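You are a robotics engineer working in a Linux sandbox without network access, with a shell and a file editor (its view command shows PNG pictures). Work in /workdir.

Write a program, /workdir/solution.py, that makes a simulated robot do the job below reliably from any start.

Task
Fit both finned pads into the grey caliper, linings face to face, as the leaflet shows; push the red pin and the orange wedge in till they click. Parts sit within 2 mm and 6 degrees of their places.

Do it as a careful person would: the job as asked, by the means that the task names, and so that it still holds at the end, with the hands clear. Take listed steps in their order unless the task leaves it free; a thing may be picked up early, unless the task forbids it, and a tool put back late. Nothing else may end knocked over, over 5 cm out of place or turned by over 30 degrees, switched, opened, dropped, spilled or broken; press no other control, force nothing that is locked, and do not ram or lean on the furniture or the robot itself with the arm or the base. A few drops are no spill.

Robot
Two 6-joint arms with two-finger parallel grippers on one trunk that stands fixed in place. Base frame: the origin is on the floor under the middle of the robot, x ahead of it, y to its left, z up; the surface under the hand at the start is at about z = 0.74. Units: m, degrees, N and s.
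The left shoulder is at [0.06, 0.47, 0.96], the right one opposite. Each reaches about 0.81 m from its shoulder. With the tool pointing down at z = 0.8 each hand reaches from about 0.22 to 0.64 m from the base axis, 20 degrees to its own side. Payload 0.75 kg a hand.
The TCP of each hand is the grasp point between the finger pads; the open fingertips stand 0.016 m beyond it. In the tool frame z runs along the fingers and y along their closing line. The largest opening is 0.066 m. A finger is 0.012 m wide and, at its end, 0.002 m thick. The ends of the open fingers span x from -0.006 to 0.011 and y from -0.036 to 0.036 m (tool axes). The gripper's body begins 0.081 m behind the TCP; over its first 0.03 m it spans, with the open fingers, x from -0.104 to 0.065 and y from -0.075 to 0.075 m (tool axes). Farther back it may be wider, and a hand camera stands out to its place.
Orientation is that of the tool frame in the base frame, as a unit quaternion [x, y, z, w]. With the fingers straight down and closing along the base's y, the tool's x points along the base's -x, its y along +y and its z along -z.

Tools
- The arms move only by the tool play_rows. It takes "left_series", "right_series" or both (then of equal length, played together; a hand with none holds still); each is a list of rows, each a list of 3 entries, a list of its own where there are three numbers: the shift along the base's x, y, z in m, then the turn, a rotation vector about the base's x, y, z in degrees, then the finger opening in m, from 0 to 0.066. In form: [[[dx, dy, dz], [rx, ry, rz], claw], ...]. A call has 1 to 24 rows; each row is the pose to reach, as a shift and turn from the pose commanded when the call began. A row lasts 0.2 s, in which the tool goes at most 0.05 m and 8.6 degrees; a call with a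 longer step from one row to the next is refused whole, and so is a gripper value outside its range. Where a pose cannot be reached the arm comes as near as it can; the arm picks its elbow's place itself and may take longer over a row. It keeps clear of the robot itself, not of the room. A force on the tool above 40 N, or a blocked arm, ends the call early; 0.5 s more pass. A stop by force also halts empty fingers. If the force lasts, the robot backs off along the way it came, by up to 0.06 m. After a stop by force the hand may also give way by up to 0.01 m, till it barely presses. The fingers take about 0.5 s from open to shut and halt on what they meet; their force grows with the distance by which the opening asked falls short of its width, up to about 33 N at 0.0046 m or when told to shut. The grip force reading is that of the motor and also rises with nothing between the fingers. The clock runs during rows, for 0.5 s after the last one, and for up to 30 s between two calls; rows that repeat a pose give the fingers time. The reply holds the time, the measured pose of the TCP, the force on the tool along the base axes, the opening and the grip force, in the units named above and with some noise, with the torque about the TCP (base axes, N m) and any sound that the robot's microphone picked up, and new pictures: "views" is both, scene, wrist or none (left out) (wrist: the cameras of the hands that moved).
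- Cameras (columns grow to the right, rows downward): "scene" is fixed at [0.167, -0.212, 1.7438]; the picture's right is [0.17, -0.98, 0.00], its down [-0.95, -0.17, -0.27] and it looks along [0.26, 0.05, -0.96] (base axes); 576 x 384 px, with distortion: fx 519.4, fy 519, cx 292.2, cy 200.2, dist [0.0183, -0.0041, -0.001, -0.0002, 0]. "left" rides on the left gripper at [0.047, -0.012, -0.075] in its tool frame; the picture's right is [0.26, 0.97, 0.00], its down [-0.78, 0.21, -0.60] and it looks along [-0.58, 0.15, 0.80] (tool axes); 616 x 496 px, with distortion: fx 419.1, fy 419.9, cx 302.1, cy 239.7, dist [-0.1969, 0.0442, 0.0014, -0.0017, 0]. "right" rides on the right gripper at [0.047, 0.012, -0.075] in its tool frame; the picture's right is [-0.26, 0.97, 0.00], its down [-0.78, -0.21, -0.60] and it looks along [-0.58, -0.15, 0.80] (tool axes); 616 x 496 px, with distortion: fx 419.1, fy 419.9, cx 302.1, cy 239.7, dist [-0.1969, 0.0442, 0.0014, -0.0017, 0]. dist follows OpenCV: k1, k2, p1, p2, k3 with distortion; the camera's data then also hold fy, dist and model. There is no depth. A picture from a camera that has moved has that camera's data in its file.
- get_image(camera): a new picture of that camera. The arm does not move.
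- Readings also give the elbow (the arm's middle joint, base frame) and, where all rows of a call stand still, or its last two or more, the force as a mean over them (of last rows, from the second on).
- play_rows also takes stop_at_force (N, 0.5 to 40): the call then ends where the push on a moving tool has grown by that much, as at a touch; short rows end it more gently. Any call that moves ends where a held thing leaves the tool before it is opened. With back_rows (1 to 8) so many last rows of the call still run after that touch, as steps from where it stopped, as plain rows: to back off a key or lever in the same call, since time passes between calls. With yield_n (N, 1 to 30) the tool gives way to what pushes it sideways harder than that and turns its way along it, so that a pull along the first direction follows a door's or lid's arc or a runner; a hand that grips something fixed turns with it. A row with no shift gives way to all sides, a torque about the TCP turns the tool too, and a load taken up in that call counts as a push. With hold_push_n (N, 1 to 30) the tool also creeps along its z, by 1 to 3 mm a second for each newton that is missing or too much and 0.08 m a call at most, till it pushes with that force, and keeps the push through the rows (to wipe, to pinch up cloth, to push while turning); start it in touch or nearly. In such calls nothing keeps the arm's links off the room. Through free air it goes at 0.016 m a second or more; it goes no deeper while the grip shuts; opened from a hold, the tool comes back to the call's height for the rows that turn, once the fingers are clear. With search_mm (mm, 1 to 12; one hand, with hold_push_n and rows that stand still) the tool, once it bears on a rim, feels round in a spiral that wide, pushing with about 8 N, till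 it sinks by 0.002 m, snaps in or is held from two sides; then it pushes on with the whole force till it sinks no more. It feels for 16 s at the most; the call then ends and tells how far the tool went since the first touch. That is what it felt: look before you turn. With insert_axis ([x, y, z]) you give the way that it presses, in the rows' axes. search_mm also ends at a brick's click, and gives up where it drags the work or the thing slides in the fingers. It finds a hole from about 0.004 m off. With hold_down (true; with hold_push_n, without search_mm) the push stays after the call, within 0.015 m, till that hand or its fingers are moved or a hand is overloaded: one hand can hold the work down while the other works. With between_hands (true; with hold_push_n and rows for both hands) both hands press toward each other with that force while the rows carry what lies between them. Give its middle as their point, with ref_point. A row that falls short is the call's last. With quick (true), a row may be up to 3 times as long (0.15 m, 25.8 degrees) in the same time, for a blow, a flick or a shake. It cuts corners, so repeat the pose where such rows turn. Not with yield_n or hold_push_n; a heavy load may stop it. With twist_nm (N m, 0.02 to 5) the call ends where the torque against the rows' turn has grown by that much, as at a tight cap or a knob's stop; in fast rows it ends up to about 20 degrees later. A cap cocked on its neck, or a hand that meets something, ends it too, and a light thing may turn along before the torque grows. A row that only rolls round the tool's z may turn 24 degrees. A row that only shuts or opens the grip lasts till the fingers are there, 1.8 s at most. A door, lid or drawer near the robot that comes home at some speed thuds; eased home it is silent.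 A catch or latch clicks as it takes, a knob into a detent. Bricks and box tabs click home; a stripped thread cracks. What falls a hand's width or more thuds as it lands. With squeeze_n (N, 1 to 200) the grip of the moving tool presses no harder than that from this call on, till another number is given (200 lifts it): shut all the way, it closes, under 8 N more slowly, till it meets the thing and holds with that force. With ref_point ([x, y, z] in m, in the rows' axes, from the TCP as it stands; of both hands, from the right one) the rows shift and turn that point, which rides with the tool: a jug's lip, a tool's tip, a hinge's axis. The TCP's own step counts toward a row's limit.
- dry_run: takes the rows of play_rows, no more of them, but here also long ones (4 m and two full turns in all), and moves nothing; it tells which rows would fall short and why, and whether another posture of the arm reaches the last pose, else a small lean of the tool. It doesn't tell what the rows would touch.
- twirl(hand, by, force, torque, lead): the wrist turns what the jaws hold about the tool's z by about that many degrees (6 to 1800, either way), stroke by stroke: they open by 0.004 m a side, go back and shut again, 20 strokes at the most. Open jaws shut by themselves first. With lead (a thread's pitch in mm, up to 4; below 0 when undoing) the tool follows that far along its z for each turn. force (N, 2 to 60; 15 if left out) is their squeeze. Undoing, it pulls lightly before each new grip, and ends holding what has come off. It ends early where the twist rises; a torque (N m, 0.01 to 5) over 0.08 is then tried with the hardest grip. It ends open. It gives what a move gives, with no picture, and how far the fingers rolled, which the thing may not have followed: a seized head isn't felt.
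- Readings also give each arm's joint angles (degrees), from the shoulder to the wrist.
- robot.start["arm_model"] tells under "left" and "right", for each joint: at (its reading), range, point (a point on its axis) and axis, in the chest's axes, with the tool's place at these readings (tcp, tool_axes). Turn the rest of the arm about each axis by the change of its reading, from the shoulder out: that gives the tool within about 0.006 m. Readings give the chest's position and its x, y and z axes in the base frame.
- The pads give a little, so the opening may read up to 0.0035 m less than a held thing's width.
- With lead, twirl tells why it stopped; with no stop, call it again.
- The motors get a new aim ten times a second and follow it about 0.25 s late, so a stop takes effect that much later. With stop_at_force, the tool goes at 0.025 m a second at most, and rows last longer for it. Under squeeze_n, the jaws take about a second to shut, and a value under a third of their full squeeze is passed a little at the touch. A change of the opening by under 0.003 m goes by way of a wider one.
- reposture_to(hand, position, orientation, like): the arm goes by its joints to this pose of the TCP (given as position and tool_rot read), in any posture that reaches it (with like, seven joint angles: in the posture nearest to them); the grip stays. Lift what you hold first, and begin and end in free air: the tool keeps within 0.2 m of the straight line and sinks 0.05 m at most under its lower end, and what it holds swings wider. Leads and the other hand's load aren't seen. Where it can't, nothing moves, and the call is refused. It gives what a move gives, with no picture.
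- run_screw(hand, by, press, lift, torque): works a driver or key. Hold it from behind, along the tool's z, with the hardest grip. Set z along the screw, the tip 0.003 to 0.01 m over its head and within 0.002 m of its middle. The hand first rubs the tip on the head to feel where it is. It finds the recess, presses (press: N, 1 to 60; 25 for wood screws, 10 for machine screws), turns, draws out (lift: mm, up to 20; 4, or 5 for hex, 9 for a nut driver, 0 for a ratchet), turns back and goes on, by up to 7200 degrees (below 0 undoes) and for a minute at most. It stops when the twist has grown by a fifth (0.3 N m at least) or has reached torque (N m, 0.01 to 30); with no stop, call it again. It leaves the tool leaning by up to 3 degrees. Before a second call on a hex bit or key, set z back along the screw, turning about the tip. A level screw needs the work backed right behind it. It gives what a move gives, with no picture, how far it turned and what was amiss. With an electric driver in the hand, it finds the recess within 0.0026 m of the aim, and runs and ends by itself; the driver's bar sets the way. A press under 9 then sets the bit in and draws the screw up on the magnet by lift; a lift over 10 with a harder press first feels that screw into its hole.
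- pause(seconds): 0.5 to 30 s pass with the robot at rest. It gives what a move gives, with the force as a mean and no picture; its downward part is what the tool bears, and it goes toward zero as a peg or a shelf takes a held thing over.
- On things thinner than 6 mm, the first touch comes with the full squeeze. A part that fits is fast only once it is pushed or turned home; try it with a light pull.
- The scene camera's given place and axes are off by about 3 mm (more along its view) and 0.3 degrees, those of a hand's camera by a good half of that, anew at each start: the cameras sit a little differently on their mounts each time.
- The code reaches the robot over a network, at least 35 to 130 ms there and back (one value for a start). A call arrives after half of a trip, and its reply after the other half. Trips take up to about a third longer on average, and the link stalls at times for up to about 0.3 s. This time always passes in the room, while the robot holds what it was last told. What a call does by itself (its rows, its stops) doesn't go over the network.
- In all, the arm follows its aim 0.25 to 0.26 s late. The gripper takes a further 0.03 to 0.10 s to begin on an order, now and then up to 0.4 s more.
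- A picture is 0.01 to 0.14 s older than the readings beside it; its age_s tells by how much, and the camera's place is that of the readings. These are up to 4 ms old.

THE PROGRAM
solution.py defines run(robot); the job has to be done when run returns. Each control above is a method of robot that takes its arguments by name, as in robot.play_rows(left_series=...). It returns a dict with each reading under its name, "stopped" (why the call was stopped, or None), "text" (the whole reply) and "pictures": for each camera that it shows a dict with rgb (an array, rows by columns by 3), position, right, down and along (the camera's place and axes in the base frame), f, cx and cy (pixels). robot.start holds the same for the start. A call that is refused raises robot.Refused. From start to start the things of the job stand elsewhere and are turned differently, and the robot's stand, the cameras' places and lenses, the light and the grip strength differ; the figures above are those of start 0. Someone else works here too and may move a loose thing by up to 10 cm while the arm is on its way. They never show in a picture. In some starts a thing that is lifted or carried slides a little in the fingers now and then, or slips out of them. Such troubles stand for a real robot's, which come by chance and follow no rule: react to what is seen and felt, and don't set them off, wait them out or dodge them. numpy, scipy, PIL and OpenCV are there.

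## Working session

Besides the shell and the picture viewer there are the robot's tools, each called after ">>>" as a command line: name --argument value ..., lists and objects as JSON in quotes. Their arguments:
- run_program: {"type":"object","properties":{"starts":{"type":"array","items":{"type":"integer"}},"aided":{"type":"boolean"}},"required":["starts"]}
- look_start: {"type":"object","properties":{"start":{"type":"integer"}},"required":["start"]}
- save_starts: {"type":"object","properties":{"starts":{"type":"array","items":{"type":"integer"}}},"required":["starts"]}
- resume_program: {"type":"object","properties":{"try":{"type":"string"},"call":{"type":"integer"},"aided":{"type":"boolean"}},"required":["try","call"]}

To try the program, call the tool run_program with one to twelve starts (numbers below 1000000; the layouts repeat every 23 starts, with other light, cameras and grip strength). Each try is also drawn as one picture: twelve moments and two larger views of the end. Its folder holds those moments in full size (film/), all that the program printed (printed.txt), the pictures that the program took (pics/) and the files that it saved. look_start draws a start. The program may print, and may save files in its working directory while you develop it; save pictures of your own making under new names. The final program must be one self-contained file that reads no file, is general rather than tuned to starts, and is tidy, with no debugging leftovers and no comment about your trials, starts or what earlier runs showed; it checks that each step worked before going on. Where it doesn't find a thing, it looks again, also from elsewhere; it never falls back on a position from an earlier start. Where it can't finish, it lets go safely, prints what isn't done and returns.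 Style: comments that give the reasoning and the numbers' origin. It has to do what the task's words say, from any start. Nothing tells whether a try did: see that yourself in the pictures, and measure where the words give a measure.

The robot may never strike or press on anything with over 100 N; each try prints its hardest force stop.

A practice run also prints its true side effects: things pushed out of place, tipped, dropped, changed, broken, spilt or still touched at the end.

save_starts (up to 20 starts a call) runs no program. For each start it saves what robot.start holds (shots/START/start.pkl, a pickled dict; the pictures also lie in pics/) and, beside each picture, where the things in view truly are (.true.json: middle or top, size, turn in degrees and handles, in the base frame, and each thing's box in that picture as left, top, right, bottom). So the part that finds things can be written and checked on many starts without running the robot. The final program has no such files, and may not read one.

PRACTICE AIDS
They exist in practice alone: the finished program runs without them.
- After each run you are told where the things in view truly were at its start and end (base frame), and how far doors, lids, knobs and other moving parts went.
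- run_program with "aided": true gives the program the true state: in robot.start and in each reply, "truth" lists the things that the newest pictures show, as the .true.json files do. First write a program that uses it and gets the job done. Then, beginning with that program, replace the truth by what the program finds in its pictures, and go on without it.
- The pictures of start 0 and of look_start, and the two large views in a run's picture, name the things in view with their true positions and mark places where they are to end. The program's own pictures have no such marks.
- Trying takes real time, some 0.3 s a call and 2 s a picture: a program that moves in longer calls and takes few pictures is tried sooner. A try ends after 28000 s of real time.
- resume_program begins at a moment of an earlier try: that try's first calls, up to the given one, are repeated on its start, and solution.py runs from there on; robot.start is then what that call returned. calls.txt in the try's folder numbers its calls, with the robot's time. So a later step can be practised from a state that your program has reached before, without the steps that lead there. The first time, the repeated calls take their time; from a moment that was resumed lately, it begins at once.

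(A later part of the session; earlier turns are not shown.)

```bash
cd /workdir && cat src/65* src/68* src/70*
```

```text
# ---------------------------------------------------------------- getting about


def strain(q):
    """How awkward a posture is: near a straight elbow or wrist, or near the end of a joint."""
    if q is None:
        return np.inf
    low, high = np.array([-90, -50, 58, -115, 25, -160]), np.array([90, 60, 150, 115, 108, 160])
    return float(np.sum(((q - np.clip(q, low, high)) / 10) ** 2))


def ranked(options, extra):
    """The feasible (cost, ...) options, best first; extra(...) adds the costs that are slow to reckon."""
    heap = sorted((cost, k, False) for k, (cost, *_) in enumerate(options))
    while heap and heap[0][0] < np.inf:
        cost, k, complete = heapq.heappop(heap)
        if complete:
            yield cost, *options[k][1:]
        else:
            heapq.heappush(heap, (cost + extra(*options[k][1:]), k, True))


def cheapest(options, extra):
    """The best option, empty if there is none, and its cost."""
    cost, *best = next(ranked(options, extra), [np.inf])
    return best, cost


class Cell(Sight):
    """Both arms among the things: takes pictures, and moves one arm at a time without touching."""

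    def __init__(self, robot):
        super().__init__(Belief())
        self.sounds = []  # a catch snaps or clicks as it takes, and pops as it lets go
        self.arms = right, left = [Arm(robot, name, self.belief, self.sounds) for name in ("right", "left")]
        right.other, left.other = left, right

    def obstacles(self, but=None):
        """Shapes and poses of all that stands in the way, the bench first."""
        things = [(t.shape, t.at) for t in self.things if t.known and t is not but and t.holder not in self.arms]
        return [(shape, self.caliper.at) for shape in SURROUNDINGS if self.caliper.known] + things

    def load(self, arm):
        return next((part for part in self.parts if part.holder is arm), None)

    @staticmethod
    def room(T, opening, obstacles, enough, load=None):
        """How near a hand at T comes to anything, up to enough; its body keeps 5 mm more."""
        for shape, at in hand_bodies(T, opening) + ([(load.shape, T @ load.unknown.value)] if load else []):
            spare = 5 * (shape is HAND)
            for other, there in obstacles:
                enough = apart(shape, at, other, there, enough + spare) - spare
                if enough < 0:
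                    return enough
        return enough

    def travel(self, arm, goal):
        """Go to a posture, directly or lifted over what is in the way. An idle other arm parks first."""
        other = arm.other
        if goal is not arm.parked and not self.load(other) and np.abs(other.q - other.parked).max() > 8:
            self.travel(other, other.parked)
        obstacles, load = self.obstacles() + other.bodies, self.load(arm)

        def room(q):
            return self.room(arm.tool(q), max(arm.width, arm.opening), obstacles, 25, load)

        def lifted(q, height):
            return arm.nearest(shift(height * Z) @ arm.tool(q))

        def height(q):
            return place(arm.tool(q), [TIPS, *HAND.corners])[:, 2].min() - BENCH

        def passable(q):
            """The arm cuts corners and sags by some mm, and loose things, up to 67 mm tall, may have
            been moved: only near its ends may a way be tight or low."""
            gone = arm.tool(q)[:3, 3] - ends
            far, aside = np.linalg.norm(gone, axis=1), np.linalg.norm(gone[:, :2], axis=1)
            return ((far.min() < 25 or allowed(q) and hands_clear(arm.tool(q), other.at))
                    and height(q) > min(75, *(lowest + aside / 2)) and room(q) > min(20, *(tightest + far / 5)))

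        ends = np.array([arm.tool(q)[:3, 3] for q in (arm.q, goal)])
        tightest, lowest = np.transpose([(min(room(q), 10) - 1, height(q) - 10) for q in (arm.q, goal)])
        lifts = sorted(itertools.product((0, 40, 90, 150), repeat=2), key=sum)
        routes = [[lifted(arm.q, a), *via, lifted(goal, b), goal] for via in ([], [arm.parked]) for a, b in lifts]
        for route in routes:
            way = [q for a, b in zip([arm.q] + route, route) for q in between(a, b, 15, 8)]
            if all(map(passable, way[::3] + way)):
                return arm.follow([b for a, b in zip([arm.q] + route, route) if np.abs(a - b).max() > 0.01] or [goal])
        raise Trouble(f"there is no free way for the {arm.name} arm")

    def look(self, arm, q):
        arm.opening = WIDE
        self.travel(arm, q)
        return arm.take_up(arm.picture())

    def look_at(self, thing, distance, arms, earlier=(), side=None, busy=()):
        """A picture that shows much of a thing: from that side, or from above but unlike earlier ones.

        The other hand is about to work at the busy poses."""
        point, spots, options = thing.middle, place(thing.at, thing.shape.points[::10]), []
        tilts = [np.eye(3)] + [turn(tilt * rz(way) @ X) for tilt in (18, 36, 52, 66, 78) for way in range(0, 360, 20)]
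        for arm, tilt, roll, back in itertools.product(arms, tilts, range(0, 360, 30), (0, 35, 75) if busy else (0,)):
            # The point is to lie 12 degrees above the picture's middle, clear of the fingers.
            camera = pose(tilt @ rz(roll) @ rx(180), point) @ pose(rx(-12), -(distance + back) * Z)
            q = arm.solve(camera @ inv(arm.mount))
            if q is not None:
                aside = angle(tilt[:, 2], Z) / 40 if side is None else (angle(tilt[:, 2], side) / 20) ** 2
                alike = sum(max(0, 45 - angle(tilt[:, 2], view.at[:3, 3] - point)) / 15
                            + max(0, 90 - norm(q - view.q)) / 45 for view in earlier)
                options.append((strain(q) / 2 + aside + norm(q - arm.q) / 200 + alike + back / 35, arm, q))

        def hindrance(arm, q):
            hand = arm.other.bodies if busy else []
            if not all(hands_clear(arm.tool(q), T) for T in busy) or self.room(arm.tool(q), WIDE, self.obstacles() + hand, 25) < 25:
                return np.inf
            eye = arm.camera(q)[:3, 3]
            return 6 * np.any([shape.hides(place(inv(at), spots), place(inv(at), eye))
                               for shape, at in [(SURROUNDINGS[0], self.caliper.at)] + self.others(thing) + hand], 0).mean()

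        best, _ = cheapest(options, hindrance)
        if not best:
            raise Trouble(f"no hand gets a view of the {thing.name}")
        return self.look(*best)

    def see_fixtures(self, view, near):
        """Learn from the caliper and the boards near a point; a board that should show and doesn't is lost."""
        for fixture, reach in ((self.caliper, 170), (self.pin_board, 110), (self.pad_board, 110)):
            outline = Outline(view, fixture.shape, fixture.at, self.others(fixture))
            if fixture.known and norm(fixture.middle - near) < reach and outline.weight.sum() > 0.35 * outline.hidden:
                if fixture is self.caliper:
                    self.see(view, fixture)
                else:
                    fixture.loosen((0.5, 0.5, 0), (0, 0, 0.3))
                    fixture.lost = not self.see(view, fixture)

    def watch(self, arm, thing, view=None):
        """A picture from where the hand is; learns from what stands near, and then from the thing."""
        view = view or arm.take_up(arm.picture())
        self.see_fixtures(view, thing.middle)
        return self.see(view, thing)
# ---------------------------------------------------------------- finding things


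class Search(Cell):
    """Looks over the bench for the caliper, the boards and the loose parts."""

    def __init__(self, robot):
        super().__init__(robot)
        self.rounds = 0
        self.empty = []  # spots at which a close look showed nothing

    def overviews(self, arm):
        """Postures that show the bench's whole depth on an arm's side from 360 mm, each round others."""
        x, dy, slant = [(420, 0, 14), (450, -40, 24), (385, 35, 6)][self.rounds % 3]
        for y in np.add((290, 170, 50) if arm.side > 0 else (-230, -130, -30), dy):
            across = rx(-arm.side * max(230 - arm.side * y, 0) / 13)  # spares the elbow its full stretch
            camera = pose(across @ ry(-slant) @ rz(90) @ rx(180), [x, y, BENCH]) @ shift(-360 * Z)
            yield arm.nearest(camera @ inv(arm.mount))

    def survey(self):
        """Look over the bench with both hands and find all that isn't fitted yet."""
        views = []
        for arm in self.arms:
            arm.opening, own = WIDE, []
            for q in self.overviews(arm):
                self.travel(arm, q)
                own.append(arm.picture())
            if not self.caliper.known:
                arm.find_mount(own)
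            views += [arm.take_up(view) for view in own]
        self.rounds += 1
        loose = [thing for thing in (*self.boards, self.wedge, self.pin, *self.pads) if not thing.holder]
        if not self.caliper.known:
            views += self.calibrate(views)
        elif not all(thing.known for thing in loose):
            views += self.round_caliper((250, 250))
        for view in views:
            view.at = view.arm.camera(view.q)
        self.find_leaflet(views[:6])
        for thing in loose:
            thing.known = False
        for thing in loose:
            if thing in self.boards:
                self.find_board(thing, views[:6])
            elif not self.find_on_board(thing, views):
                self.find_loose(thing, views)

    def calibrate(self, views):
        """Find the caliper and let both arms learn their errors from it."""
        fits = [fit for view in views for fit in self.candidates(view, self.caliper, (380, -220), (580, 230))[:1]]
        fits = sorted([fit for fit in fits if fit.merit > self.SURE], key=lambda fit: -fit.merit)
        if not fits:
            raise Trouble("the caliper is not to be seen")
        seen = [(fit.view, inv(fit.view.at) @ fit.at) for fit in fits]
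        # It is bolted flat to the bench, which gives the arms their level and height.
        T = fits[0].at
        self.caliper.put(pose(rz(heading(T[:, 0])), [*T[:2, 3], BENCH]), (25, 25, 1.5), (0.15, 0.15, 6), pivot=0 * Z)
        for view, T in seen:
            self.see(view, self.caliper, [view.arm.camera(view.q) @ T])
        return self.round_caliper((330, 270, 270))

    def round_caliper(self, distances):
        """Pictures of the caliper from all sides, which also show what lies in its shadow."""
        views, spot = [], self.caliper.at[:2, 3]
        for arm, distance in itertools.product(self.arms[::-1], distances):
            view = self.look_at(self.caliper, distance, [arm], [view for view in views if view.arm is arm])
            views.append(view)
            if not self.see(view, self.caliper):
                self.see(view, self.caliper, [fit.at for fit in self.candidates(view, self.caliper, spot - 75, spot + 75)])
        return views

    def anywhere(self, thing, views):
        """Fits of a thing between the bench's edge, the leaflet and the neighbouring jobs."""
        spot = self.caliper.at[:2, 3]
        return [fit for view in views for fit in self.candidates(view, thing, spot - [250, 340], spot + [150, 360])]

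    def find_board(self, board, views):
        fit = max(self.anywhere(board, views), key=lambda fit: fit.merit)
        board.put(pose(rz(heading(fit.at[:, 0])), [*fit.at[:2, 3], BENCH]), (4, 4, 0.3), (0.2, 0.2, 2))
        board.known = bool(self.see(fit.view, board))

    def find_on_board(self, part, views):
        """Whether the pin lies on the two rests of its board, or the wedge stands in its holder."""
        homes = {PIN: ([-35, -21, 26], (2, 2, 0.5), 2), WEDGE: ([35, 0, 12], 0.7, (3, 2, 2))}
        if part.shape in homes and self.pin_board.known:
            spot, *doubts = homes[part.shape]
            part.put(self.pin_board.at @ shift(spot), *doubts)
            views = sorted(views, key=lambda view: -Outline(view, part.shape, part.at, self.others(part)).weight.sum())
            part.known = self.weight(part, part.at) > 0.5 and any(self.see(view, part) for view in views[:3])
        return part.known

    def weight(self, part, T):
        return 0.6 ** sum(norm(place(T, part.shape.middle) - spot) < 15 for spot in self.empty)

    def find_loose(self, part, views):
        """Its likeliest place on the bench or on top of the caliper; a close look has the last word."""
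        spot = self.caliper.at[:2, 3]
        fits = self.anywhere(part, views)
        fits += [fit for view in views[6:] for fit in self.candidates(view, part, spot - 25, spot + 25, 102)]
        taken = [other.middle for other in self.parts if other.known and other.shape is part.shape]
        fits = [fit for fit in fits if all(norm((place(fit.at, part.shape.middle) - spot)[:2]) > 18 for spot in taken)]
        fit = max(fits, key=lambda fit: fit.merit * self.weight(part, fit.at))
        if fit.merit > self.SURE / 2:
            part.put(self.resting(part, fit), (2, 2, 0.7), 8)

    def inspect(self, part):
        """Two close pictures from different sides; of the poses that either suggests, both must agree on one."""
        views, spot, height = [], part.middle[:2], 102 * (part.middle[2] > BENCH + 70)
        for _ in range(2):
            views.append(self.look_at(part, 190, self.arms, views))
            self.see_fixtures(views[-1], part.middle)
        guesses = [part.at] + [self.resting(part, fit) for view in views
                               for fit in self.candidates(view, part, spot - 25, spot + 25, height)[:3]]
        rated = []
        for T in guesses:
            first = Fit(views[0], part.shape, T, part.doubt(T, 2, 4), 6, self.others(part))
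            doubt = 4 * np.linalg.inv(first.firm) + spread(1, 0.5)
            second = Fit(views[1], part.shape, first.at, doubt, 6, self.others(part))
            rated.append(((first.merit + second.merit) / 2, second.at))
        merit, T = max(rated, key=lambda item: item[0])
        if merit < 0.8 * self.SURE:
            self.empty.append(part.middle)
            part.known = False
            return False
        part.put(T, 1.5, 3)
        for view in views:
            self.see(view, part)
        return True
# ---------------------------------------------------------------- taking and laying down

STAND_OFF = 40  # from so far back along the fingers the camera has a part in full view


def leaning(lean):
    """Tool axes that close along x and lean from straight down towards y, the camera uppermost."""
    return rx(-lean) @ rz(-90 if lean > 0 else 90) @ rx(180)


class Grip:
    """The tool's axes in a part's, round a point of the part that the tips pass by one of the depths."""

    def __init__(self, point, width, axes, depths, cost):
        self.point, self.width, self.axes, self.depths, self.cost = np.array(point, float), width, axes, depths, cost
        self.tool = self.at(depths[0])

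    def at(self, depth):
        return pose(self.axes, self.point) @ shift(depth * Z - TIPS)


# A pad is fitted by the ends of its fins and the wedge by the edges of its tab: both then hang in
# the camera's sight between the fingers. The pin is held by its head. A little skew spares the
# elbow its full stretch at a far caliper.
FITTING_GRIPS = {
    PAD: [Grip((0, -3.3, 33.2), 28, leaning(side * lean) @ rx(skew), (2.6, 1.3, 0),
               ((lean - 60) / 30) ** 2 + abs(skew) / 5)
          for side in (1, -1) for lean in range(20, 101, 8) for skew in (0, 6, -6, 11, -11)],
    PIN: [Grip((0, 4, 0), 8, ry(roll) @ leaning(-lean) @ rz(180), (1.5, 0.3, -0.8),
               ((lean - 38) / 15) ** 2 + (roll / 25) ** 2)
          for lean in range(10, 53, 7) for roll in (0, 15, -15, 30, -30)],
    WEDGE: [Grip((0, 0, 47), 27.6, leaning(side * lean) @ rx(skew), (3, 1, -0.7),
                 ((lean - 45) / 20) ** 2 + abs(skew) / 5)
            for side in (1, -1) for lean in range(10, 91, 8) for skew in (0, 6, -6, 11, -11)],
}

# Grips that only serve to get a part out of a tight spot: at any lean, with the camera on either
# side, and a pad also by the ends of its plate or from end to end.
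LEANS = [(lean, skew, flip) for lean in range(-60, 61, 10) for skew in (0, 8, -8, 15, -15) for flip in (0, 180)]


def any_way(point, width, uprights, depths, cost):
    """Grips from all round each of the part's turns that stand for upright."""
    return [Grip(point, width, upright @ leaning(lean) @ rx(skew) @ rz(flip), depths,
                 cost + (lean / 40) ** 2 + (skew * width / 250) ** 2 + abs(skew) / 15)
            for upright in uprights for lean, skew, flip in LEANS]


RESCUE_GRIPS = {
    PAD: any_way((0, -3.3, 33.2), 28, (rx(-76), rx(96)), (2.6, 1.3, 0), 0)
    + any_way((0, 0, 9), 36, (rx(-76), rx(96)), (3, 2, 1), 2)
    + any_way((0, -3.3, 20), 39.5, (rx(-76) @ rz(90), rx(96) @ rz(90)), (2.4, 1.7, 1), 2),
    PIN: any_way((0, 4.5, 0), 8, [np.eye(3)], (2, 0.6, -0.8), 0),
    WEDGE: any_way((0, 0, 47), 27.6, (rx(-90), rx(0), rx(90)), (3, 1, -0.7), 0),
}


class Hands(Search):
    """Takes the small parts and lays them down."""

    @staticmethod
    def reach_cost(arm, T, grip):
        """The strain of taking a part that lies at T."""
        cost = strain(arm.solve(T @ grip.tool)) if T[2] @ grip.tool[:, 2] < -0.3 else np.inf
        return cost if cost == np.inf else max(cost, strain(arm.solve(T @ grip.tool @ shift(-STAND_OFF * Z))))

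    def way_in(self, part, T, grip):
        """The depth and opening at which the fingers best get round a part at T, and how tight that is."""
        bench, *rest = self.obstacles(part)

        def tightness(depth, opening):
            tool, room = T @ grip.at(depth), 5
            if self.room(tool, opening, [bench], 1) < 0.5:
                return np.inf
            for back, width in ((0, opening), (0, grip.width), (8, opening), (22, opening), (STAND_OFF, opening)):
                room = self.room(tool @ shift(-back * Z), width, rest, room)
                if room < 0.5:
                    return np.inf
            return 3 / room - 0.6

        return cheapest([((grip.depths[0] - depth) / 2.5 + (5.5 - play) / 2, depth, grip.width + 2 * play)
                         for depth in grip.depths for play in (5.5, 2.5)], tightness)

    def take(self, part, arm, grip):
        """Close in on a part, looking twice on the way, and grip it."""
        arm.opening = max(grip.width + 11, 45)
        self.travel(arm, arm.nearest(part.at @ grip.tool @ shift(-STAND_OFF * Z)))
        part.loosen((1, 1, 0.2), 1)
        for back in (12, 0):
            part.known = bool(self.watch(arm, part))
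            if not part.known:
                raise Trouble(f"the {part.name} is no longer where it was")
            if back and any(board.lost for board in self.boards):
                raise Trouble("a board is no longer where it was")
            way, _ = self.way_in(part, part.at, grip)
            if not way:
                raise Trouble(f"there is no room for the fingers at the {part.name}")
            depth, arm.opening = way
            arm.settle(part.at @ grip.at(depth - back), 1 + back / 8)
        arm.grip(0)
        # The fingers centre it and square it up, but it may turn about their closing line.
        part.put(part.at, 0.8, (6 if part is self.pin else 3, 2, 2), arm, grip.point)
        part.grip = grip
        self.check_hold(arm)

    def check_hold(self, arm):
        """The fingers' pads give by up to 3.5 mm; any narrower, and they hold nothing."""
        part = self.load(arm)
        if not part.grip.width - 4.5 < arm.width < part.grip.width + 4:
            part.holder, part.known = None, False
            raise Trouble(f"the {arm.name} hand does not hold the {part.name}")

    def free_places(self, part):
        """Poses in which a part could lie on the bench before the robot, clear of everything."""
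        _, *rest = self.obstacles(part)
        front = self.caliper.at[0, 3] - 205  # 50 mm from the bench's edge
        spots = np.array([(x, y, BENCH + 3) for x in np.arange(front, 500, 20) for y in range(-240, 241, 20)])
        free = np.min([shape.distance(place(inv(at), spots)) for shape, at in rest], axis=0)
        chosen = []
        for k in np.argsort(np.hypot(spots[:, 0] - 300, 1.5 * spots[:, 1]) - 5 * np.minimum(free, 50)):
            if free[k] > 0.5 * part.shape.size + 10 and all(norm(spots[k] - other) > 35 for other in chosen):
                chosen.append(spots[k])
        return [shift(spot - 3 * Z) @ stance for spot in chosen[:12] for stance in part.stances[::2]]

    def drop(self, part, T, tool, width):
        """From how high above T the fingers, at this pose in the part's axes, can let it go."""
        obstacles = self.obstacles(part)
        for height in (0.5, 2, 3.5, 5):
            at = shift(height * Z) @ T @ tool
            if self.room(at, width + 8, obstacles[:1], 1) > 0.5:
                free = all(self.room(at @ shift(-back * Z), width + 8, obstacles[1:], 4) > 3 for back in (0, 30))
                return height if free else np.inf
        return np.inf

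    def lay_down(self, arm, wish=None):
        """Lay what the hand holds on the bench, as near to the wished pose as its hold allows."""
        part = self.load(arm)
        self.watch(arm, part)
        tool, places = inv(part.unknown.value), self.free_places(part) + ([] if wish is None else [wish])
        wish = part.at if wish is None else wish
        best, _ = cheapest([(strain(arm.solve(T @ tool)) + norm(gap(T, wish)) / 10, T) for T in places],
                           lambda T: self.drop(part, T, tool, arm.width))
        if not best:
            raise Trouble(f"there is nowhere to lay the {part.name} down")
        goal = shift(self.drop(part, best[0], tool, arm.width) * Z) @ best[0] @ tool
        self.travel(arm, arm.nearest(shift(25 * Z) @ goal))
        self.check_hold(arm)
        arm.settle(shift(6 * Z) @ goal, 2)
        arm.glide(goal, 2, force=0 * Z)
        part.put(best[0], 2, 4)
        self.let_go(arm)

    @staticmethod
    def let_go(arm):
        """Open by 4 mm a side and draw the fingers back along themselves."""
        arm.grip(min(arm.width + 9, WIDE))
        arm.follow(arm.line(arm.at @ shift(-30 * Z), 5, arm.nearest), force=0 * Z)
```

```bash
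cd /workdir && cat src/80*; cat dev/hooks.py dev/build.py
```

```text
# ---------------------------------------------------------------- the job


class Seat:
    """Where a part belongs, in the caliper's axes, and how it gets there."""

    def __init__(self, name, parts, point, turns, way, mouth, releases):
        self.name, self.parts, self.point, self.way = name, parts, np.array(point, float), way
        self.turns = turns  # the turns in which the part may sit there
        self.mouth = mouth  # how far short of its seat the part first meets the caliper
        self.releases = releases  # how far short of it the fingers may let go
        self.shape = parts[0].shape
        self.part = None  # the part that is known to sit there
        self.jammed = False  # whether pressing has failed, so that the part has to come out again
        along = self.shape.corners @ way
        self.nose = along.max() * way
        self.tail = self.shape.corners[along < along.min() + 0.01].mean(0)

    def at(self, R, short=0):
        return pose(R, self.point - short * self.way)


class Planner(Hands):
    """Chooses the part, arm and grip for a seat."""

    def seat_cost(self, arm, seat, R, tool):
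        """The strain of bringing a part, held with the tool at this pose in its axes, to its seat."""
        tools = [self.caliper.at @ seat.at(R, short) @ tool for short in (seat.mouth + 12, seat.releases[0])]
        return max(strain(arm.solve(T)) for T in tools) + 2 * tools[0][2, 1] ** 2

    def best_turn(self, arm, seat, tool):
        return min(((self.seat_cost(arm, seat, R, tool), R) for R in seat.turns), key=lambda option: option[0])

    def release(self, part, seat, R, tool, width):
        """How far short of the seat the fingers have to let go."""
        obstacles = self.obstacles(part)
        for short in seat.releases:
            T = self.caliper.at @ seat.at(R, short) @ tool
            if all(self.room(T, opening, obstacles, 2) > 0.7 for opening in (width, width + 8)):
                return short
        return np.inf

    def plan(self, parts, seat):
        """Which part to take, with which arm and grip, and where to lay it down first, if anywhere."""
        fitting = [(grip.cost + self.best_turn(arm, seat, grip.tool)[0], arm, grip)
                   for arm in self.arms for grip in FITTING_GRIPS[seat.shape]]
        fitting = sorted((option for option in fitting if option[0] < np.inf), key=lambda option: option[0])

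        @functools.cache
        def early(arm, grip):
            return self.release(parts[0], seat, self.best_turn(arm, seat, grip.tool)[1], grip.tool, grip.width) / 10

        direct, cost = cheapest([(cost + self.reach_cost(arm, part.at, grip), part, arm, grip)
                                 for part in parts for cost, arm, grip in fitting],
                                lambda part, arm, grip: self.way_in(part, part.at, grip)[1] + early(arm, grip))
        # A second grip is a second chance to fumble, which counts like 4 of strain.
        if cost > cheapest(fitting, early)[1] + 5:
            relay, more = self.plan_relay(parts, fitting, early)
            if more + 4 < cost:
                return relay[:4]
        if not direct:
            raise Trouble(f"no hand can take the {parts[0].name} as it lies")
        return *direct, None

    def plan_relay(self, parts, fitting, early):
        """The best way to lay a part down so that it can then be taken with one of the fitting grips."""
        rescues = ranked([(grip.cost + self.reach_cost(arm, part.at, grip), part, arm, grip)
                          for part in parts for grip in RESCUE_GRIPS[part.shape] for arm in self.arms],
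                         lambda part, arm, grip: self.way_in(part, part.at, grip)[1])
        places, options = functools.cache(self.free_places), []

        @functools.cache
        def retakes(part, k):
            T = places(part)[k]
            steep = [option for option in fitting if T[2] @ option[2].tool[:, 2] < -0.65][:10]
            return [(cost + self.reach_cost(arm, T, grip), arm, grip) for cost, arm, grip in steep] + [(np.inf,)]

        def bound(part, k):
            return min(cost for cost, *_ in retakes(part, k))

        @functools.cache
        def retake(part, k):
            return cheapest(retakes(part, k),
                            lambda arm, grip: early(arm, grip) + self.way_in(part, places(part)[k], grip)[1])[1]

        def tightness(part, arm, grip, T, k):
            cost = self.drop(part, T, grip.tool, grip.width) / 5
            return cost if cost == np.inf else cost + retake(part, k) - bound(part, k)

        for cost, part, arm, grip in itertools.islice(rescues, 10):
            options += [(cost + self.reach_cost(arm, T, grip) + bound(part, k), part, arm, grip, T, k)
                        for k, T in enumerate(places(part)) if bound(part, k) < np.inf]
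        return cheapest(options, tightness)


class Job(Planner):
    """Fits the parts in the leaflet's order."""

    def __init__(self, robot):
        super().__init__(robot)
        # A pad falls home by itself once its plate is in the pocket.
        drops = (4, 7, 10, 13)
        self.seats = [Seat("first pad", self.pads, (0, -4.55, 75.2), [rz(0)], -Z, 26, drops),
                      Seat("second pad", self.pads, (0, 4.55, 75.2), [rz(180)], -Z, 26, drops),
                      Seat("pin", [self.pin], (0, -31.9, 96.9), [ry(a) for a in range(-60, 61, 12)], Y, 41, (0, 4, 20)),
                      Seat("wedge", [self.wedge], (0, 0, 79.6), [rz(0), rz(180)], -Z, 35, (0, 3, 8))]

    def offset(self, part, seat):
        """How far a part is short of its seat, how far its nose is off the way there, and its slant."""
        T = inv(self.caliper.at) @ part.at
        nose = place(T, seat.nose) - seat.point - seat.nose
        slant = max(angle(T[:3, :3] @ seat.way, seat.way), min(angle(T[:3, 1], R[:, 1]) for R in seat.turns))
        return -nose @ seat.way, norm(np.cross(nose, seat.way)), slant

    def entered(self, part, seat):
        short, aside, slant = self.offset(part, seat)
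        return part.known and -5 < short < seat.mouth - 3 and aside < 3.5 and slant < 15

    def withdraw(self, arm, seat):
        """Free the held part from the caliper or from where it lies; the wedge's holder is 13 mm deep."""
        short, aside, _ = self.offset(self.load(arm), seat)
        if aside < 15 and -20 < short < seat.mouth + 10:
            way = -self.caliper.at[:3, :3] @ seat.way
            self.shove(arm, shift((seat.mouth + 10 - short) * way) @ arm.at, way)
        else:
            arm.follow(arm.line(shift(28 * Z) @ arm.at, 4, arm.nearest), force=0 * Z)
        self.check_hold(arm)
        if self.entered(self.load(arm), seat):
            raise Trouble(f"the {seat.name} does not come out")

    def insert(self, arm, seat):
        """Bring the held part into its seat while the other hand watches from the side, and let go."""
        part = self.load(arm)
        self.watch(arm, part)
        cost, R = self.best_turn(arm, seat, inv(part.unknown.value))
        if cost == np.inf:
            raise Trouble(f"the {seat.name} is held so that its seat is out of reach")

        def tool(short):
            return self.caliper.at @ seat.at(R, short) @ inv(part.unknown.value)

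        def loosen(mm):
            self.check_hold(arm)
            part.loosen((mm, mm / 4, mm), (3 * mm, mm, mm), part.grip.point)

        self.travel(arm, arm.nearest(tool(seat.mouth + 20)))
        loosen(1.5)
        self.watch(arm, part)
        # The hand's own camera can't tell how the part has swung about the fingers' closing line.
        view = self.look_at(part, 185, [arm.other], side=[-1, -0.4 * arm.side, 0.35], busy=[arm.at, tool(0)])
        if not self.watch(arm.other, part, view):
            raise Trouble(f"the {seat.name} is not to be seen in the fingers")
        for _ in range(5):
            arm.settle(tool(seat.mouth + 6), 2)
            loosen(0.4)
            self.watch(arm, part)
            self.watch(arm.other, part)
            arm.settle(tool(seat.mouth + 3), 0.7 + np.abs(seat.way + 0.4 * X))
            arm.glide(tool(seat.mouth - 6), 2, force=0 * Z)
            loosen(0.7)
            if self.watch(arm.other, part) and self.entered(part, seat):
                break
            self.withdraw(arm, seat)
            loosen(2)
            self.watch(arm.other, part)
        else:
            raise Trouble(f"the {seat.name} does not enter the caliper")
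        release = min(self.release(part, seat, R, inv(part.unknown.value), arm.width), seat.releases[-1])
        self.shove(arm, tool(release or -5), self.caliper.at[:3, :3] @ seat.way)
        self.check_hold(arm)
        part.put(self.caliper.at @ seat.at(R, max(self.offset(part, seat)[0], 0)), 0.3, 0.7, self.caliper)
        self.let_go(arm)

    def shove(self, arm, goal, way):
        """Work the tool along a way to a pose, pushing 3 N harder at each stall. Ends at a click.

        The arm is ten times stiffer along itself than across: merely aiming ahead would push
        aslant, and jam the pin in its bore."""
        force, fast = 0, self.clicked()
        for _ in range(40):
            short = gap(goal, arm.at)[:3] @ way
            if short < 1.5 or force > 18 or self.clicked() > fast:
                break
            with contextlib.suppress(Stopped):
                arm.glide(shift(min(3.5 - short, 0) * way) @ goal, 1.5, force * way)
            gone = short - gap(goal, arm.at)[:3] @ way
            force = max(force + 3 * (gone < min(short, 3.5) / 2) - 2 * (gone > 4), 0)
        arm.rest()

    def clicked(self):
        return bool(self.sounds) and self.sounds[-1] != "pop"

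    def measure(self, part, seat, views):
        """Find how deep a part that was let go in the caliper sits there."""
        way = self.caliper.at[:3, :3] @ seat.way
        home = shift(self.offset(part, seat)[0] * way) @ part.at
        for view in views:
            self.see(view, self.caliper)

        def merit(T):
            return sum(Fit(view, part.shape, T, part.doubt(T, 0.7, 1), 3, self.others(part)).score for view in views)

        part.put(max((shift(-short * way) @ home for short in np.arange(0, seat.mouth, 2)), key=merit),
                 0.4 + np.abs(seat.way), 1, self.caliper)
        if not any([self.see(view, part) for view in views]):
            part.holder, part.known = None, False
            raise Trouble(f"the {seat.name} is not to be seen in the caliper")

    def press(self, part, seat):
        """Push a part that sits proud home with the leading corner of the shut fingertips."""
        tail, way = seat.point + part.unknown.value[:3, :3] @ seat.tail, self.caliper.at[:3, :3] @ seat.way
        back = shift(-(self.offset(part, seat)[0] + 5) * way)
        options = []
        for arm, yaw, lean in itertools.product(self.arms, range(-60, 61, 20), (-50, -35, -20, 20, 35, 50)):
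            axes = rz(yaw) @ leaning(lean)
            home = self.caliper.at @ pose(axes, tail) @ shift(-TIPS - 5 * np.sign(axes[:, 0] @ seat.way) * X)
            cost = max(strain(arm.solve(T)) for T in (home, back @ home))
            options.append((cost + angle(axes[:, 2], seat.way) / 30, arm, home))
        best, _ = cheapest(options, lambda arm, home: 0 if min(self.room(home, 0, self.obstacles(part), 2),
                                                               self.room(back @ home, 0, self.obstacles(), 5) - 3) > 0.7 else np.inf)
        if not best:
            raise Trouble(f"no hand can press the {seat.name} home")
        arm, home = best
        arm.opening = 0
        self.travel(arm, arm.nearest(back @ home @ shift(-25 * Z)))
        arm.settle(back @ home)
        self.shove(arm, shift(5 * way) @ home, way)
        arm.glide(shift(-8 * way) @ arm.at @ shift(-25 * Z), force=0 * Z)

    def verify(self, part, seat):
        """See from two sides how a part sits, and that those fitted before it still do."""
        views = []
        for _ in range(2):
            views.append(self.look_at(part, 170, self.arms, views, side=[-1, -0.3, 0.9]))
        for earlier in self.seats[:self.seats.index(seat)]:
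            fitted, earlier.part = earlier.part, None
            self.measure(fitted, earlier, views)
            if not self.is_home(fitted, earlier):
                raise Trouble(f"the {earlier.name} has shifted")
            earlier.part = fitted
        self.measure(part, seat, views)
        return self.is_home(part, seat) and (seat.shape is PAD or self.clicked())

    def is_home(self, part, seat):
        return self.entered(part, seat) and self.offset(part, seat)[0] < 1.5

    def find(self, parts):
        """Those of the parts that a close look confirms."""
        if not all(thing.known and not thing.lost for thing in parts + self.boards):
            self.survey()
        return [part for part in parts if part.known and self.inspect(part)]

    def attempt(self, seat):
        """One step towards filling a seat, from wherever things stand."""
        parts = [part for part in seat.parts if all(part is not other.part for other in self.seats)]
        inside = [part for part in parts if part.holder and self.entered(part, seat)]
        parts = inside or self.find([part for part in parts if not part.holder])
        if not parts:
            raise Trouble(f"the {seat.name} is not to be found")
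        part = max(parts, key=lambda part: self.entered(part, seat))
        if seat.jammed or not self.entered(part, seat):
            part, arm, grip, stopover = self.plan(parts, seat)
            self.take(part, arm, grip)
            self.withdraw(arm, seat)
            seat.jammed = False
            if stopover is not None:
                return self.lay_down(arm, stopover)
            self.insert(arm, seat)
        for presses in range(3):
            if self.verify(part, seat):
                seat.part = part
                return self.sounds.clear()
            if presses == 2 or not self.entered(part, seat):
                break
            self.press(part, seat)
        seat.jammed = True
        part.put(part.at, 1, 2)
        raise Trouble(f"the {seat.name} does not go home")

    def recover(self, seat):
        """Get both hands empty and clear of the work; a part that has entered its seat stays there."""
        for arm in sorted(self.arms, key=lambda arm: not self.load(arm)):
            for last in (False, False, True):
                with reported():
                    part = self.load(arm)
                    if part and (last or self.entered(part, seat) and not seat.jammed):
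                        part.put(part.at, 2, 4)
                        self.let_go(arm)
                    elif part:
                        self.withdraw(arm, seat)
                        self.lay_down(arm)
                    elif self.room(arm.at, arm.width, self.obstacles(), 12) < 12:
                        self.let_go(arm)
                    break

    def work(self):
        for arm in sorted(self.arms, key=lambda arm: -arm.side * arm.at[1, 3]):
            arm.assign(arm.parked)
        for _ in range(30):
            seat = next((seat for seat in self.seats if not seat.part), None)
            if not seat:
                break
            with reported():
                self.attempt(seat)
            self.recover(seat)
        for arm in self.arms:
            with reported():
                self.travel(arm, arm.parked)


@contextlib.contextmanager
def reported():
    try:
        yield
    except Trouble as trouble:
        print(f"Trouble: {trouble}.")


def run(robot):
    job = Job(robot)
    job.work()
    missing = [seat.name for seat in job.seats if not seat.part]
    print(f"Not fitted: {', '.join(missing)}." if missing else "Both pads, the pin and the wedge are fitted.")

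# ================================================================ development hooks
import pickle as _pk, time as _time
np.set_printoptions(precision=2, suppress=True, linewidth=200)
class _Robot:
    def __init__(s, r):
        s.r = r; s.start = r.start; s.Refused = r.Refused; s.n = 0; s.log = [('start', {}, r.start)]; s.last = r.start; s.truth = r.start.get('truth')
    def __getattr__(s, name):
        def f(**k):
            d = getattr(s.r, name)(**k); s.n += 1; s.log.append((name, k, d)); s.last = d
            if d.get('pictures'): s.truth = d.get('truth')
            extra = [l for l in d['text'].split('\n') if not l.startswith(('stops so', 'stopped', 'right joints', 't:', 'left_', 'right_', 'chest', 'left joints', 'right joints', 'pic')) and l.strip()]
            if extra: _say('!!', extra)
            return d
        return f
_R = [None]; _EXTRA = {}; _IMS = []
_TR = []; _print = print; _ECHO = [False]
def _say(*a):
    _TR.append('[%d %.0fs] ' % (_R[0].n, _R[0].last['t']) + ' '.join(map(str, a)))
    if _ECHO[0]: _print(_TR[-1])
_SAID = []
class _Enough(Exception): pass
def print(*a):
    _say('>>', *a)
    if a not in _SAID: _print(*a)
    _SAID.append(a)
    if _SAID.count(a) >= 4: _print('DEV STOP'); raise _Enough
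def _draw(view, shape, T, others, label):
    o = Outline(view, shape, T, others); px = view.project(place(T, shape.corners))
    bx = np.r_[np.clip(px.min(0) - 25, 0, [560, 440]), np.clip(px.max(0) + 25, 50, view.free.shape[::-1])].astype(int)
    bx[2:] = np.maximum(bx[2:], bx[:2] + 50)
    s = min(300 / (bx[2] - bx[0]), 300 / (bx[3] - bx[1]))
    im = cv2.resize(view.rgb[bx[1]:bx[3], bx[0]:bx[2]], None, fx=s, fy=s, interpolation=cv2.INTER_CUBIC); im = (255 * np.clip(im / 255, 0, 1) ** .65).astype('uint8')
    for p, w in zip(o.pixels, o.support()):
        cv2.circle(im, tuple(np.round(((p - bx[:2] + .5) * s - .5) * 8).astype(int)), 6, (0, 255, 0) if w > .3 else (255, 0, 255), -1, cv2.LINE_AA, 3)
    cv2.putText(im, '#%d ' % len(_IMS) + label, (2, 12), 0, .42, (255, 255, 0)); _IMS.append(im)
_SEES = []
_picture = Arm.picture
def _picture2(self):
    v = _picture(self); v.n = _R[0].n; return v
Arm.picture = _picture2
_see = Sight.see
def _see2(self, view, thing, *a, **k):
    before = inv(view.arm.camera(view.q)) @ thing.at
    f = _see(self, view, thing, *a, **k)
    after = inv(view.arm.camera(view.q)) @ thing.at; M = shift(thing.shape.middle)
    _say('  see #%d' % len(_IMS), view.arm.name[0], thing.name, '%.2f n%d' % (f.score, f.count) if f else 'NOT SEEN', gap(view.at @ after @ M, view.at @ before @ M).round(1) if f else '')
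    _SEES.append(dict(n=view.n, arm=view.arm.name, thing=self.things.index(thing), cam=view.at, tool=view.arm.tool(view.q), width=view.width, at=thing.at, score=f.score if f else 0, held=thing.holder is view.arm, all=[t.at if t.known else None for t in self.things]))
    _draw(view, thing.shape, thing.at, self.others(thing), '[%d] %s %.2f' % (_R[0].n, thing.name, f.score if f else 0))
    return f
Sight.see = _see2
_follow = Arm.follow
_MOVES = []
def _follow2(self, path, *a, **k):
    q0 = self.q
    try: _follow(self, path, *a, **k)
    finally: _MOVES.append(dict(n=_R[0].n, arm=self.name, q0=q0, goal=path[-1], q=self.q, cmd=self.command, lag=self.lag.copy(), rows=len(path)))
Arm.follow = _follow2
def _wrap(cls, name):
    old = getattr(cls, name, None)
    if old is None: return
    def new(self, *a, **k):
        _say(name, *[getattr(x, 'name', None) or (x if isinstance(x, (int, float, str)) else '') for x in a]); return old(self, *a, **k)
    setattr(cls, name, new)
for _n in 'survey inspect take lay_down insert press verify let_go'.split(): _wrap(Job, _n) if _n != 'let_go' else None
_offset = Job.entered
def _offset2(self, part, seat):
    r = _offset(self, part, seat); T = inv(self.caliper.at) @ part.at
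    _say('  entered', r, 'nose', (place(T, seat.nose) - seat.point - seat.nose).round(1), 'tail', (place(T, seat.tail * np.abs(seat.way)) - seat.point - seat.tail * np.abs(seat.way)).round(1))
    if _TR[-1] == _TR[-2]: _TR.pop()
    return r
Job.entered = _offset2
_glide = Arm.glide
def _glide2(self, T, pace=6, force=None):
    a = self.at
    try: _glide(self, T, pace, force)
    except Stopped: _say('  STOPPED'); raise
    finally:
      if force is not None: _say('  push', gap(T, a)[:3].round(1), '%.0fN' % norm(force), 'miss', gap(self.at, T)[:3].round(1), 'F', _R[0].last[self.name + '_wrist_force'], 'w %.1f' % self.width, 'q2 %.0f' % self.q[2])
Arm.glide = _glide2
_look = Cell.look_at
def _look2(self, thing, *a, **k):
    v = _look(self, thing, *a, **k)
    if k.get('side') is not None: _say('  view from', v.arm.name[0], (v.at[:3, 3] - thing.middle).round(), 'q', v.q.round())
    return v
Cell.look_at = _look2
_plan = Job.plan
def _plan2(self, parts, seat):
    _EXTRA.setdefault('worlds', []).append(dict(seat=self.seats.index(seat), parts=[self.things.index(p) for p in parts], at=[t.at if t.known else None for t in self.things], arms=[[u.value for u in a.unknowns] for a in self.arms]))
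    t0 = _time.process_time(); r = _plan(self, parts, seat); g = r[2]
    _say('plan', seat.name, r[0].middle.round(), r[1].name, 'w%.0f lean %.0f skew %.0f' % (g.width, angle(g.axes[:, 2], -Z), 90 - angle(g.axes[:, 2], X)), 'relay' if r[3] is not None else '', '%.0fs' % (_time.process_time() - t0)); return r
Job.plan = _plan2
_run = run
def run(robot):
    _R[0] = r = _Robot(robot); t0 = _time.process_time()
    try: _run(r)
    except _Enough: pass
    finally:
        _say('end; cpu %.0fs' % (_time.process_time() - t0))
        if getattr(robot, 'offline', False) is not True:
            for n, k, d in r.log:
                for p in (d.get('pictures') or {}).values(): p['rgb'] = cv2.imencode('.png', np.asarray(p['rgb'], 'uint8'))[1]
            _pk.dump(dict(log=r.log, ims=[cv2.imencode('.jpg', i)[1] for i in _IMS], moves=_MOVES, sees=_SEES, extra=_EXTRA), open('log.pkl', 'wb'))
            open('trace.txt', 'w').write('\n'.join(_TR) + '\n')
import sys,glob
fs=sorted(glob.glob('src/*.py'))+[f'dev/{a}.py' for a in sys.argv[1:]]
s=''.join(open(f).read().strip('\n')+'\n\n\n' for f in fs).rstrip('\n')+'\n'
compile(s,'solution.py','exec'); open('solution.py','w').write(s); print(s.count('\n'),'lines')
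```

```bash
cd /workdir && cat dev/plan1.py dev/plan2.py dev/diag.py dev/lib.py dev/ed.py dev/tr.sh dev/big.py; nproc; ls runs
```

```text
from lib import *
class R: start=log(1)[0]['d']
def truth(s):
    th={}
    for f in glob.glob(f'shots/{s}/pics/*.true.json'):
        for t in json.load(open(f))['things']: th[(t['name'],tuple(t['centre']))]=t
    return list(th.values())
def world(s):
    j=Job(R); T=truth(s); g=lambda n:[t for t in T if t['name']==n]; c=lambda t:1000*np.array(t['centre'])
    p=c(g('chain box')[0])+[125,310,0] if g('chain box') else c(g('bar end stopper')[0])+[100,-362,0] if g('bar end stopper') else c(g('pad board')[0])+[50,-135,0]
    j.caliper.put(shift([p[0],p[1],740]),1,1)
    for th,n in((j.pad_board,'pad board'),(j.pin_board,'pin board')):
        t=g(n)[0]; th.put(pose(rz(t['yaw']+90),[*c(t)[:2],740]),1,1)
    t=(g('brake leaflet') or [dict(centre={11:[.715,.1,0],16:[.71,-.11,0]}.get(s,[.69,-.03,0]),yaw=-90)])[0]
    j.leaflet.put(pose(rz(t['yaw']+90),[*c(t)[:2],740])@shift([-96.5,0,0]),1,1)
    j.pin.put(j.pin_board.at@shift([-35,-21.3,26]),1,1); j.wedge.put(j.pin_board.at@shift([35,0,12]),1,1)
    for pad,t in zip(j.pads,g('finned pad')):
        M=pose(rz(t['yaw']+90)@rx(t['tilt']),c(t))@shift(-PAD.middle); M[2,3]+=max(0,740-place(M,PAD.corners)[:,2].min()); pad.put(M,1,1)
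    return j
def lean(g): return angle(g.tool[:3,2],-Z)
def job(s):
    j=world(s); o='%2d %s '%(s,j.caliper.at[:2,3]); loose=list(j.pads); t0=time.time()
    for seat,things in zip(j.seats,(loose,loose,[j.pin],[j.wedge])):
        try:
            for _ in range(3):
                th,arm,g,T=j.plan(things,seat); o+='%s%.0f/%.0f/%.0f(%.1f %.1f)'%(arm.name[0],g.width,lean(g),90-angle(g.axes[:,2],X),j.reach_cost(arm,th.at,g),j.way_in(th,th.at,g)[1])
                if T is None: break
                th.put(T,1,1); o+='>'
        except Trouble as e: o+='FAIL '+str(e)[:20]; th=things[0]
        th.put(j.caliper.at@seat.at(seat.turns[0]),1,1,j.caliper); things.remove(th); o+=' | '
    return o+'%.0fs'%(time.time()-t0)
if __name__=='__main__':
    import multiprocessing as mp
    for r in mp.Pool(2).imap(job,[int(a) for a in sys.argv[1:]] or range(23)): print(r,flush=True)
from lib import *
import collections
def world(r,s,k):
    L=runlog(r,s); W=L['extra']['worlds'][k]
    class R: start=L['log'][0][2]
    j=Job(R)
    for a,us in zip(j.arms,W['arms']):
        for u,v in zip(a.unknowns,us): u.value=v
    for t,T in zip(j.things,W['at']):
        if T is not None: t.put(T@shift(-1.5*Z) if t is j.caliper and r<=20 else T,1,1)
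    return j,[j.things[i] for i in W['parts']],j.seats[W['seat']]
def top(j,c,scale=2.5,half=110):
    im=np.full((int(2*half*scale),)*2+(3,),255,np.uint8); f=lambda p:np.round((half-(p[:,1::-1]-c[1::-1]))*scale).astype(int)
    for t in j.things:
        if t.known:
            P=place(t.at,t.shape.points)
            for p,z in zip(f(P),P[:,2]): cv2.circle(im,tuple(map(int,p)),1,(int(min(255,(z-740)*2.5)),0,200 if t in j.parts else 0),-1)
    return im
def tell(j,parts,seat):
    o='';t0=time.time()
    try:
        for _ in range(3):
            th,arm,g,T=j.plan(parts,seat); o+='%s%.0f/%.0f/%.0f(%.1f %.1f)'%(arm.name[0],g.width,angle((th.at@g.tool)[:3,2],-Z),90-angle((th.at@g.tool)[:3,1],Z),j.reach_cost(arm,th.at,g),j.way_in(th,th.at,g)[1])
            if T is None: break
            th.put(T,1,1); o+='>'
    except Trouble as e: o+='FAIL'
    return o+' %.0fs'%(time.time()-t0)
def one(a): return a,tell(*world(*a))
if __name__=='__main__':
    import multiprocessing as mp
    for r in mp.Pool(2).imap(one,[tuple(map(int,a.split(':'))) for a in sys.argv[1:]]): print(*r,flush=True)
from plan2 import *
import plan1
def diag(j,part,grips):
    names=['bench','nipple','nb']+[t.name for t in j.things if t.known and t is not part]; rows=[]
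    for g in grips:
      for a in j.arms:
        reach=j.reach_cost(a,part.at,g)
        if reach==np.inf: continue
        T=part.at@g.at(g.depths[-1])
        rs=[(round(min(apart(sh,at,*o,10)-5*(sh is HAND) for sh,at in hand_bodies(T,g.width+5)[k]),1),n+' FH'[1+(k.start==2)]) for n,o in zip(names,j.obstacles(part)) for k in(slice(0,2),slice(2,3))]
        rows.append((min(rs),a.name[0],g.width,round(reach,1),T[:3,2].round(2).tolist(),T[:3,0].round(1).tolist(),a.solve(T).round().tolist()))
    for r in sorted(rows,reverse=True)[:6]: print(*r)
j,parts,seat=world(20,10,3); diag(j,min(parts,key=lambda p:p.middle[2]),RESCUE_GRIPS[PAD])
j=plan1.world(13); diag(j,j.wedge,FITTING_GRIPS[WEDGE])
for p,s in zip(j.parts,j.seats[:3]): p.put(j.caliper.at@s.at(s.turns[0]),1,1,j.caliper)
s=j.seats[3]
print(sorted([(round(j.best_turn(a,s,g.tool)[0],1),a.name[0],round(angle(g.axes[:,2],-Z)),round(j.reach_cost(a,j.wedge.at,g),1),j.release(j.wedge,s,j.best_turn(a,s,g.tool)[1],g.tool,g.width)) for a in j.arms for g in FITTING_GRIPS[WEDGE][::5]])[:20:2])
import os; os.environ['OMP_NUM_THREADS']=os.environ['OPENBLAS_NUM_THREADS']='1'
import sys,pickle,glob,time,json; sys.path.insert(0,'.')
for f in sorted(glob.glob('src/*.py')): exec(compile(open(f).read(),f,'exec'))
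from plot import grid,panel
exec(open('dev/draw.py').read())
np.set_printoptions(precision=2,suppress=True,linewidth=190)
STARTS=[1,2,3,4,5,6,9,10,11,12,16,18]
def log(s,r='010'): return pickle.load(open(f'runs/{r}_start{s}/log.pkl','rb'))
_s=open('dev/ref2.py').read(); exec(_s[_s.index('def refine2'):_s.index('STARTS=')])
SHAPES=[CALIPER,LEAFLET,PIN_BOARD,PAD_BOARD,PAD,PAD,PIN,WEDGE]
@functools.lru_cache(4)
def runlog(r,s): return pickle.load(open(f'runs/{r:03d}_start{s}/log.pkl','rb'))
def view_of(r,s,e):
    p=dict(runlog(r,s)['log'][e['n']][2]['pictures'][e['arm']]); p['rgb']=cv2.imdecode(p['rgb'],1)
    v=View(p); v.at=e['cam']; v.block(finger_solids(e['width']),e['tool'],4); v.n=e['n']
    return v,[(SHAPES[i],T) for i,T in enumerate(e['all']) if T is not None and i!=e['thing']]
def out(ims,cols=6):
    os.system('rm -f v/*.png'); grid(ims,cols,'v/a.png')
def sub(f,a,b,n=1):
    import glob
    f=f if '/' in f else glob.glob(f'src/{f}*')[0]
    s=open(f).read(); assert s.count(a)>=1,(f,a); open(f,'w').write(s.replace(a,b) if n==0 else s.replace(a,b,n))
def span(f,a,b,new):
    import glob
    f=f if '/' in f else glob.glob(f'src/{f}*')[0]
    s=open(f).read(); i=s.index(a); j=s.index(b,i+1) if b else len(s); open(f,'w').write(s[:i]+new+s[j:])
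#!/bin/bash
# tr.sh run start [from-call to-call]
grep -v "see #.*caliper 0\|see #.*board 0" runs/$(printf %03d $1)_start$2/trace.txt | awk -v a=${3:-0} -v b=${4:-99999} '{n=substr($1,2)+0} n>=a&&n<=b' | sed 's/  */ /g; s/\[ /[/g; s/ \]/]/g; s/ [0-9]*s\]/]/' | cut -c1-150
from lib import *
ims=[]
for a in sys.argv[1:]:
    r,s,ns=a.split(':')
    for i in ns.split(','):
        e=runlog(int(r),int(s))['sees'][int(i)]; v,o=view_of(int(r),int(s),e)
        px=v.project(place(e['at'],SHAPES[e['thing']].corners)); bx=np.r_[np.maximum(px.min(0)-15,0),np.minimum(px.max(0)+15,[616,496])].astype(int)
        im=draw(v,[(SHAPES[e['thing']],e['at'],o)],bx,size=(450,450),g=.55); cv2.putText(im,f'{s}:{i}',(2,14),0,.5,(255,255,0)); ims.append(im)
out(ims,4)
2
003_start15
004_start0
005_start0
005_start1
005_start2
006_start0
006_start1
007_start0
008_start0
009_start0
010_start1
010_start10
010_start11
010_start12
010_start16
010_start18
010_start2
010_start3
010_start4
010_start5
010_start6
010_start9
011_start10
011_start5
012_start1
013_start1
014_start1
015_start1
016_start1
017_start1
018_start1
019_start1
019_start20
020_start10
020_start13
020_start15
020_start22
020_start3
020_start4
```

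```bash
cd /workdir && sh dev/tr.sh 019 20 2>/dev/null | head -150
```

```text
(no output)
```

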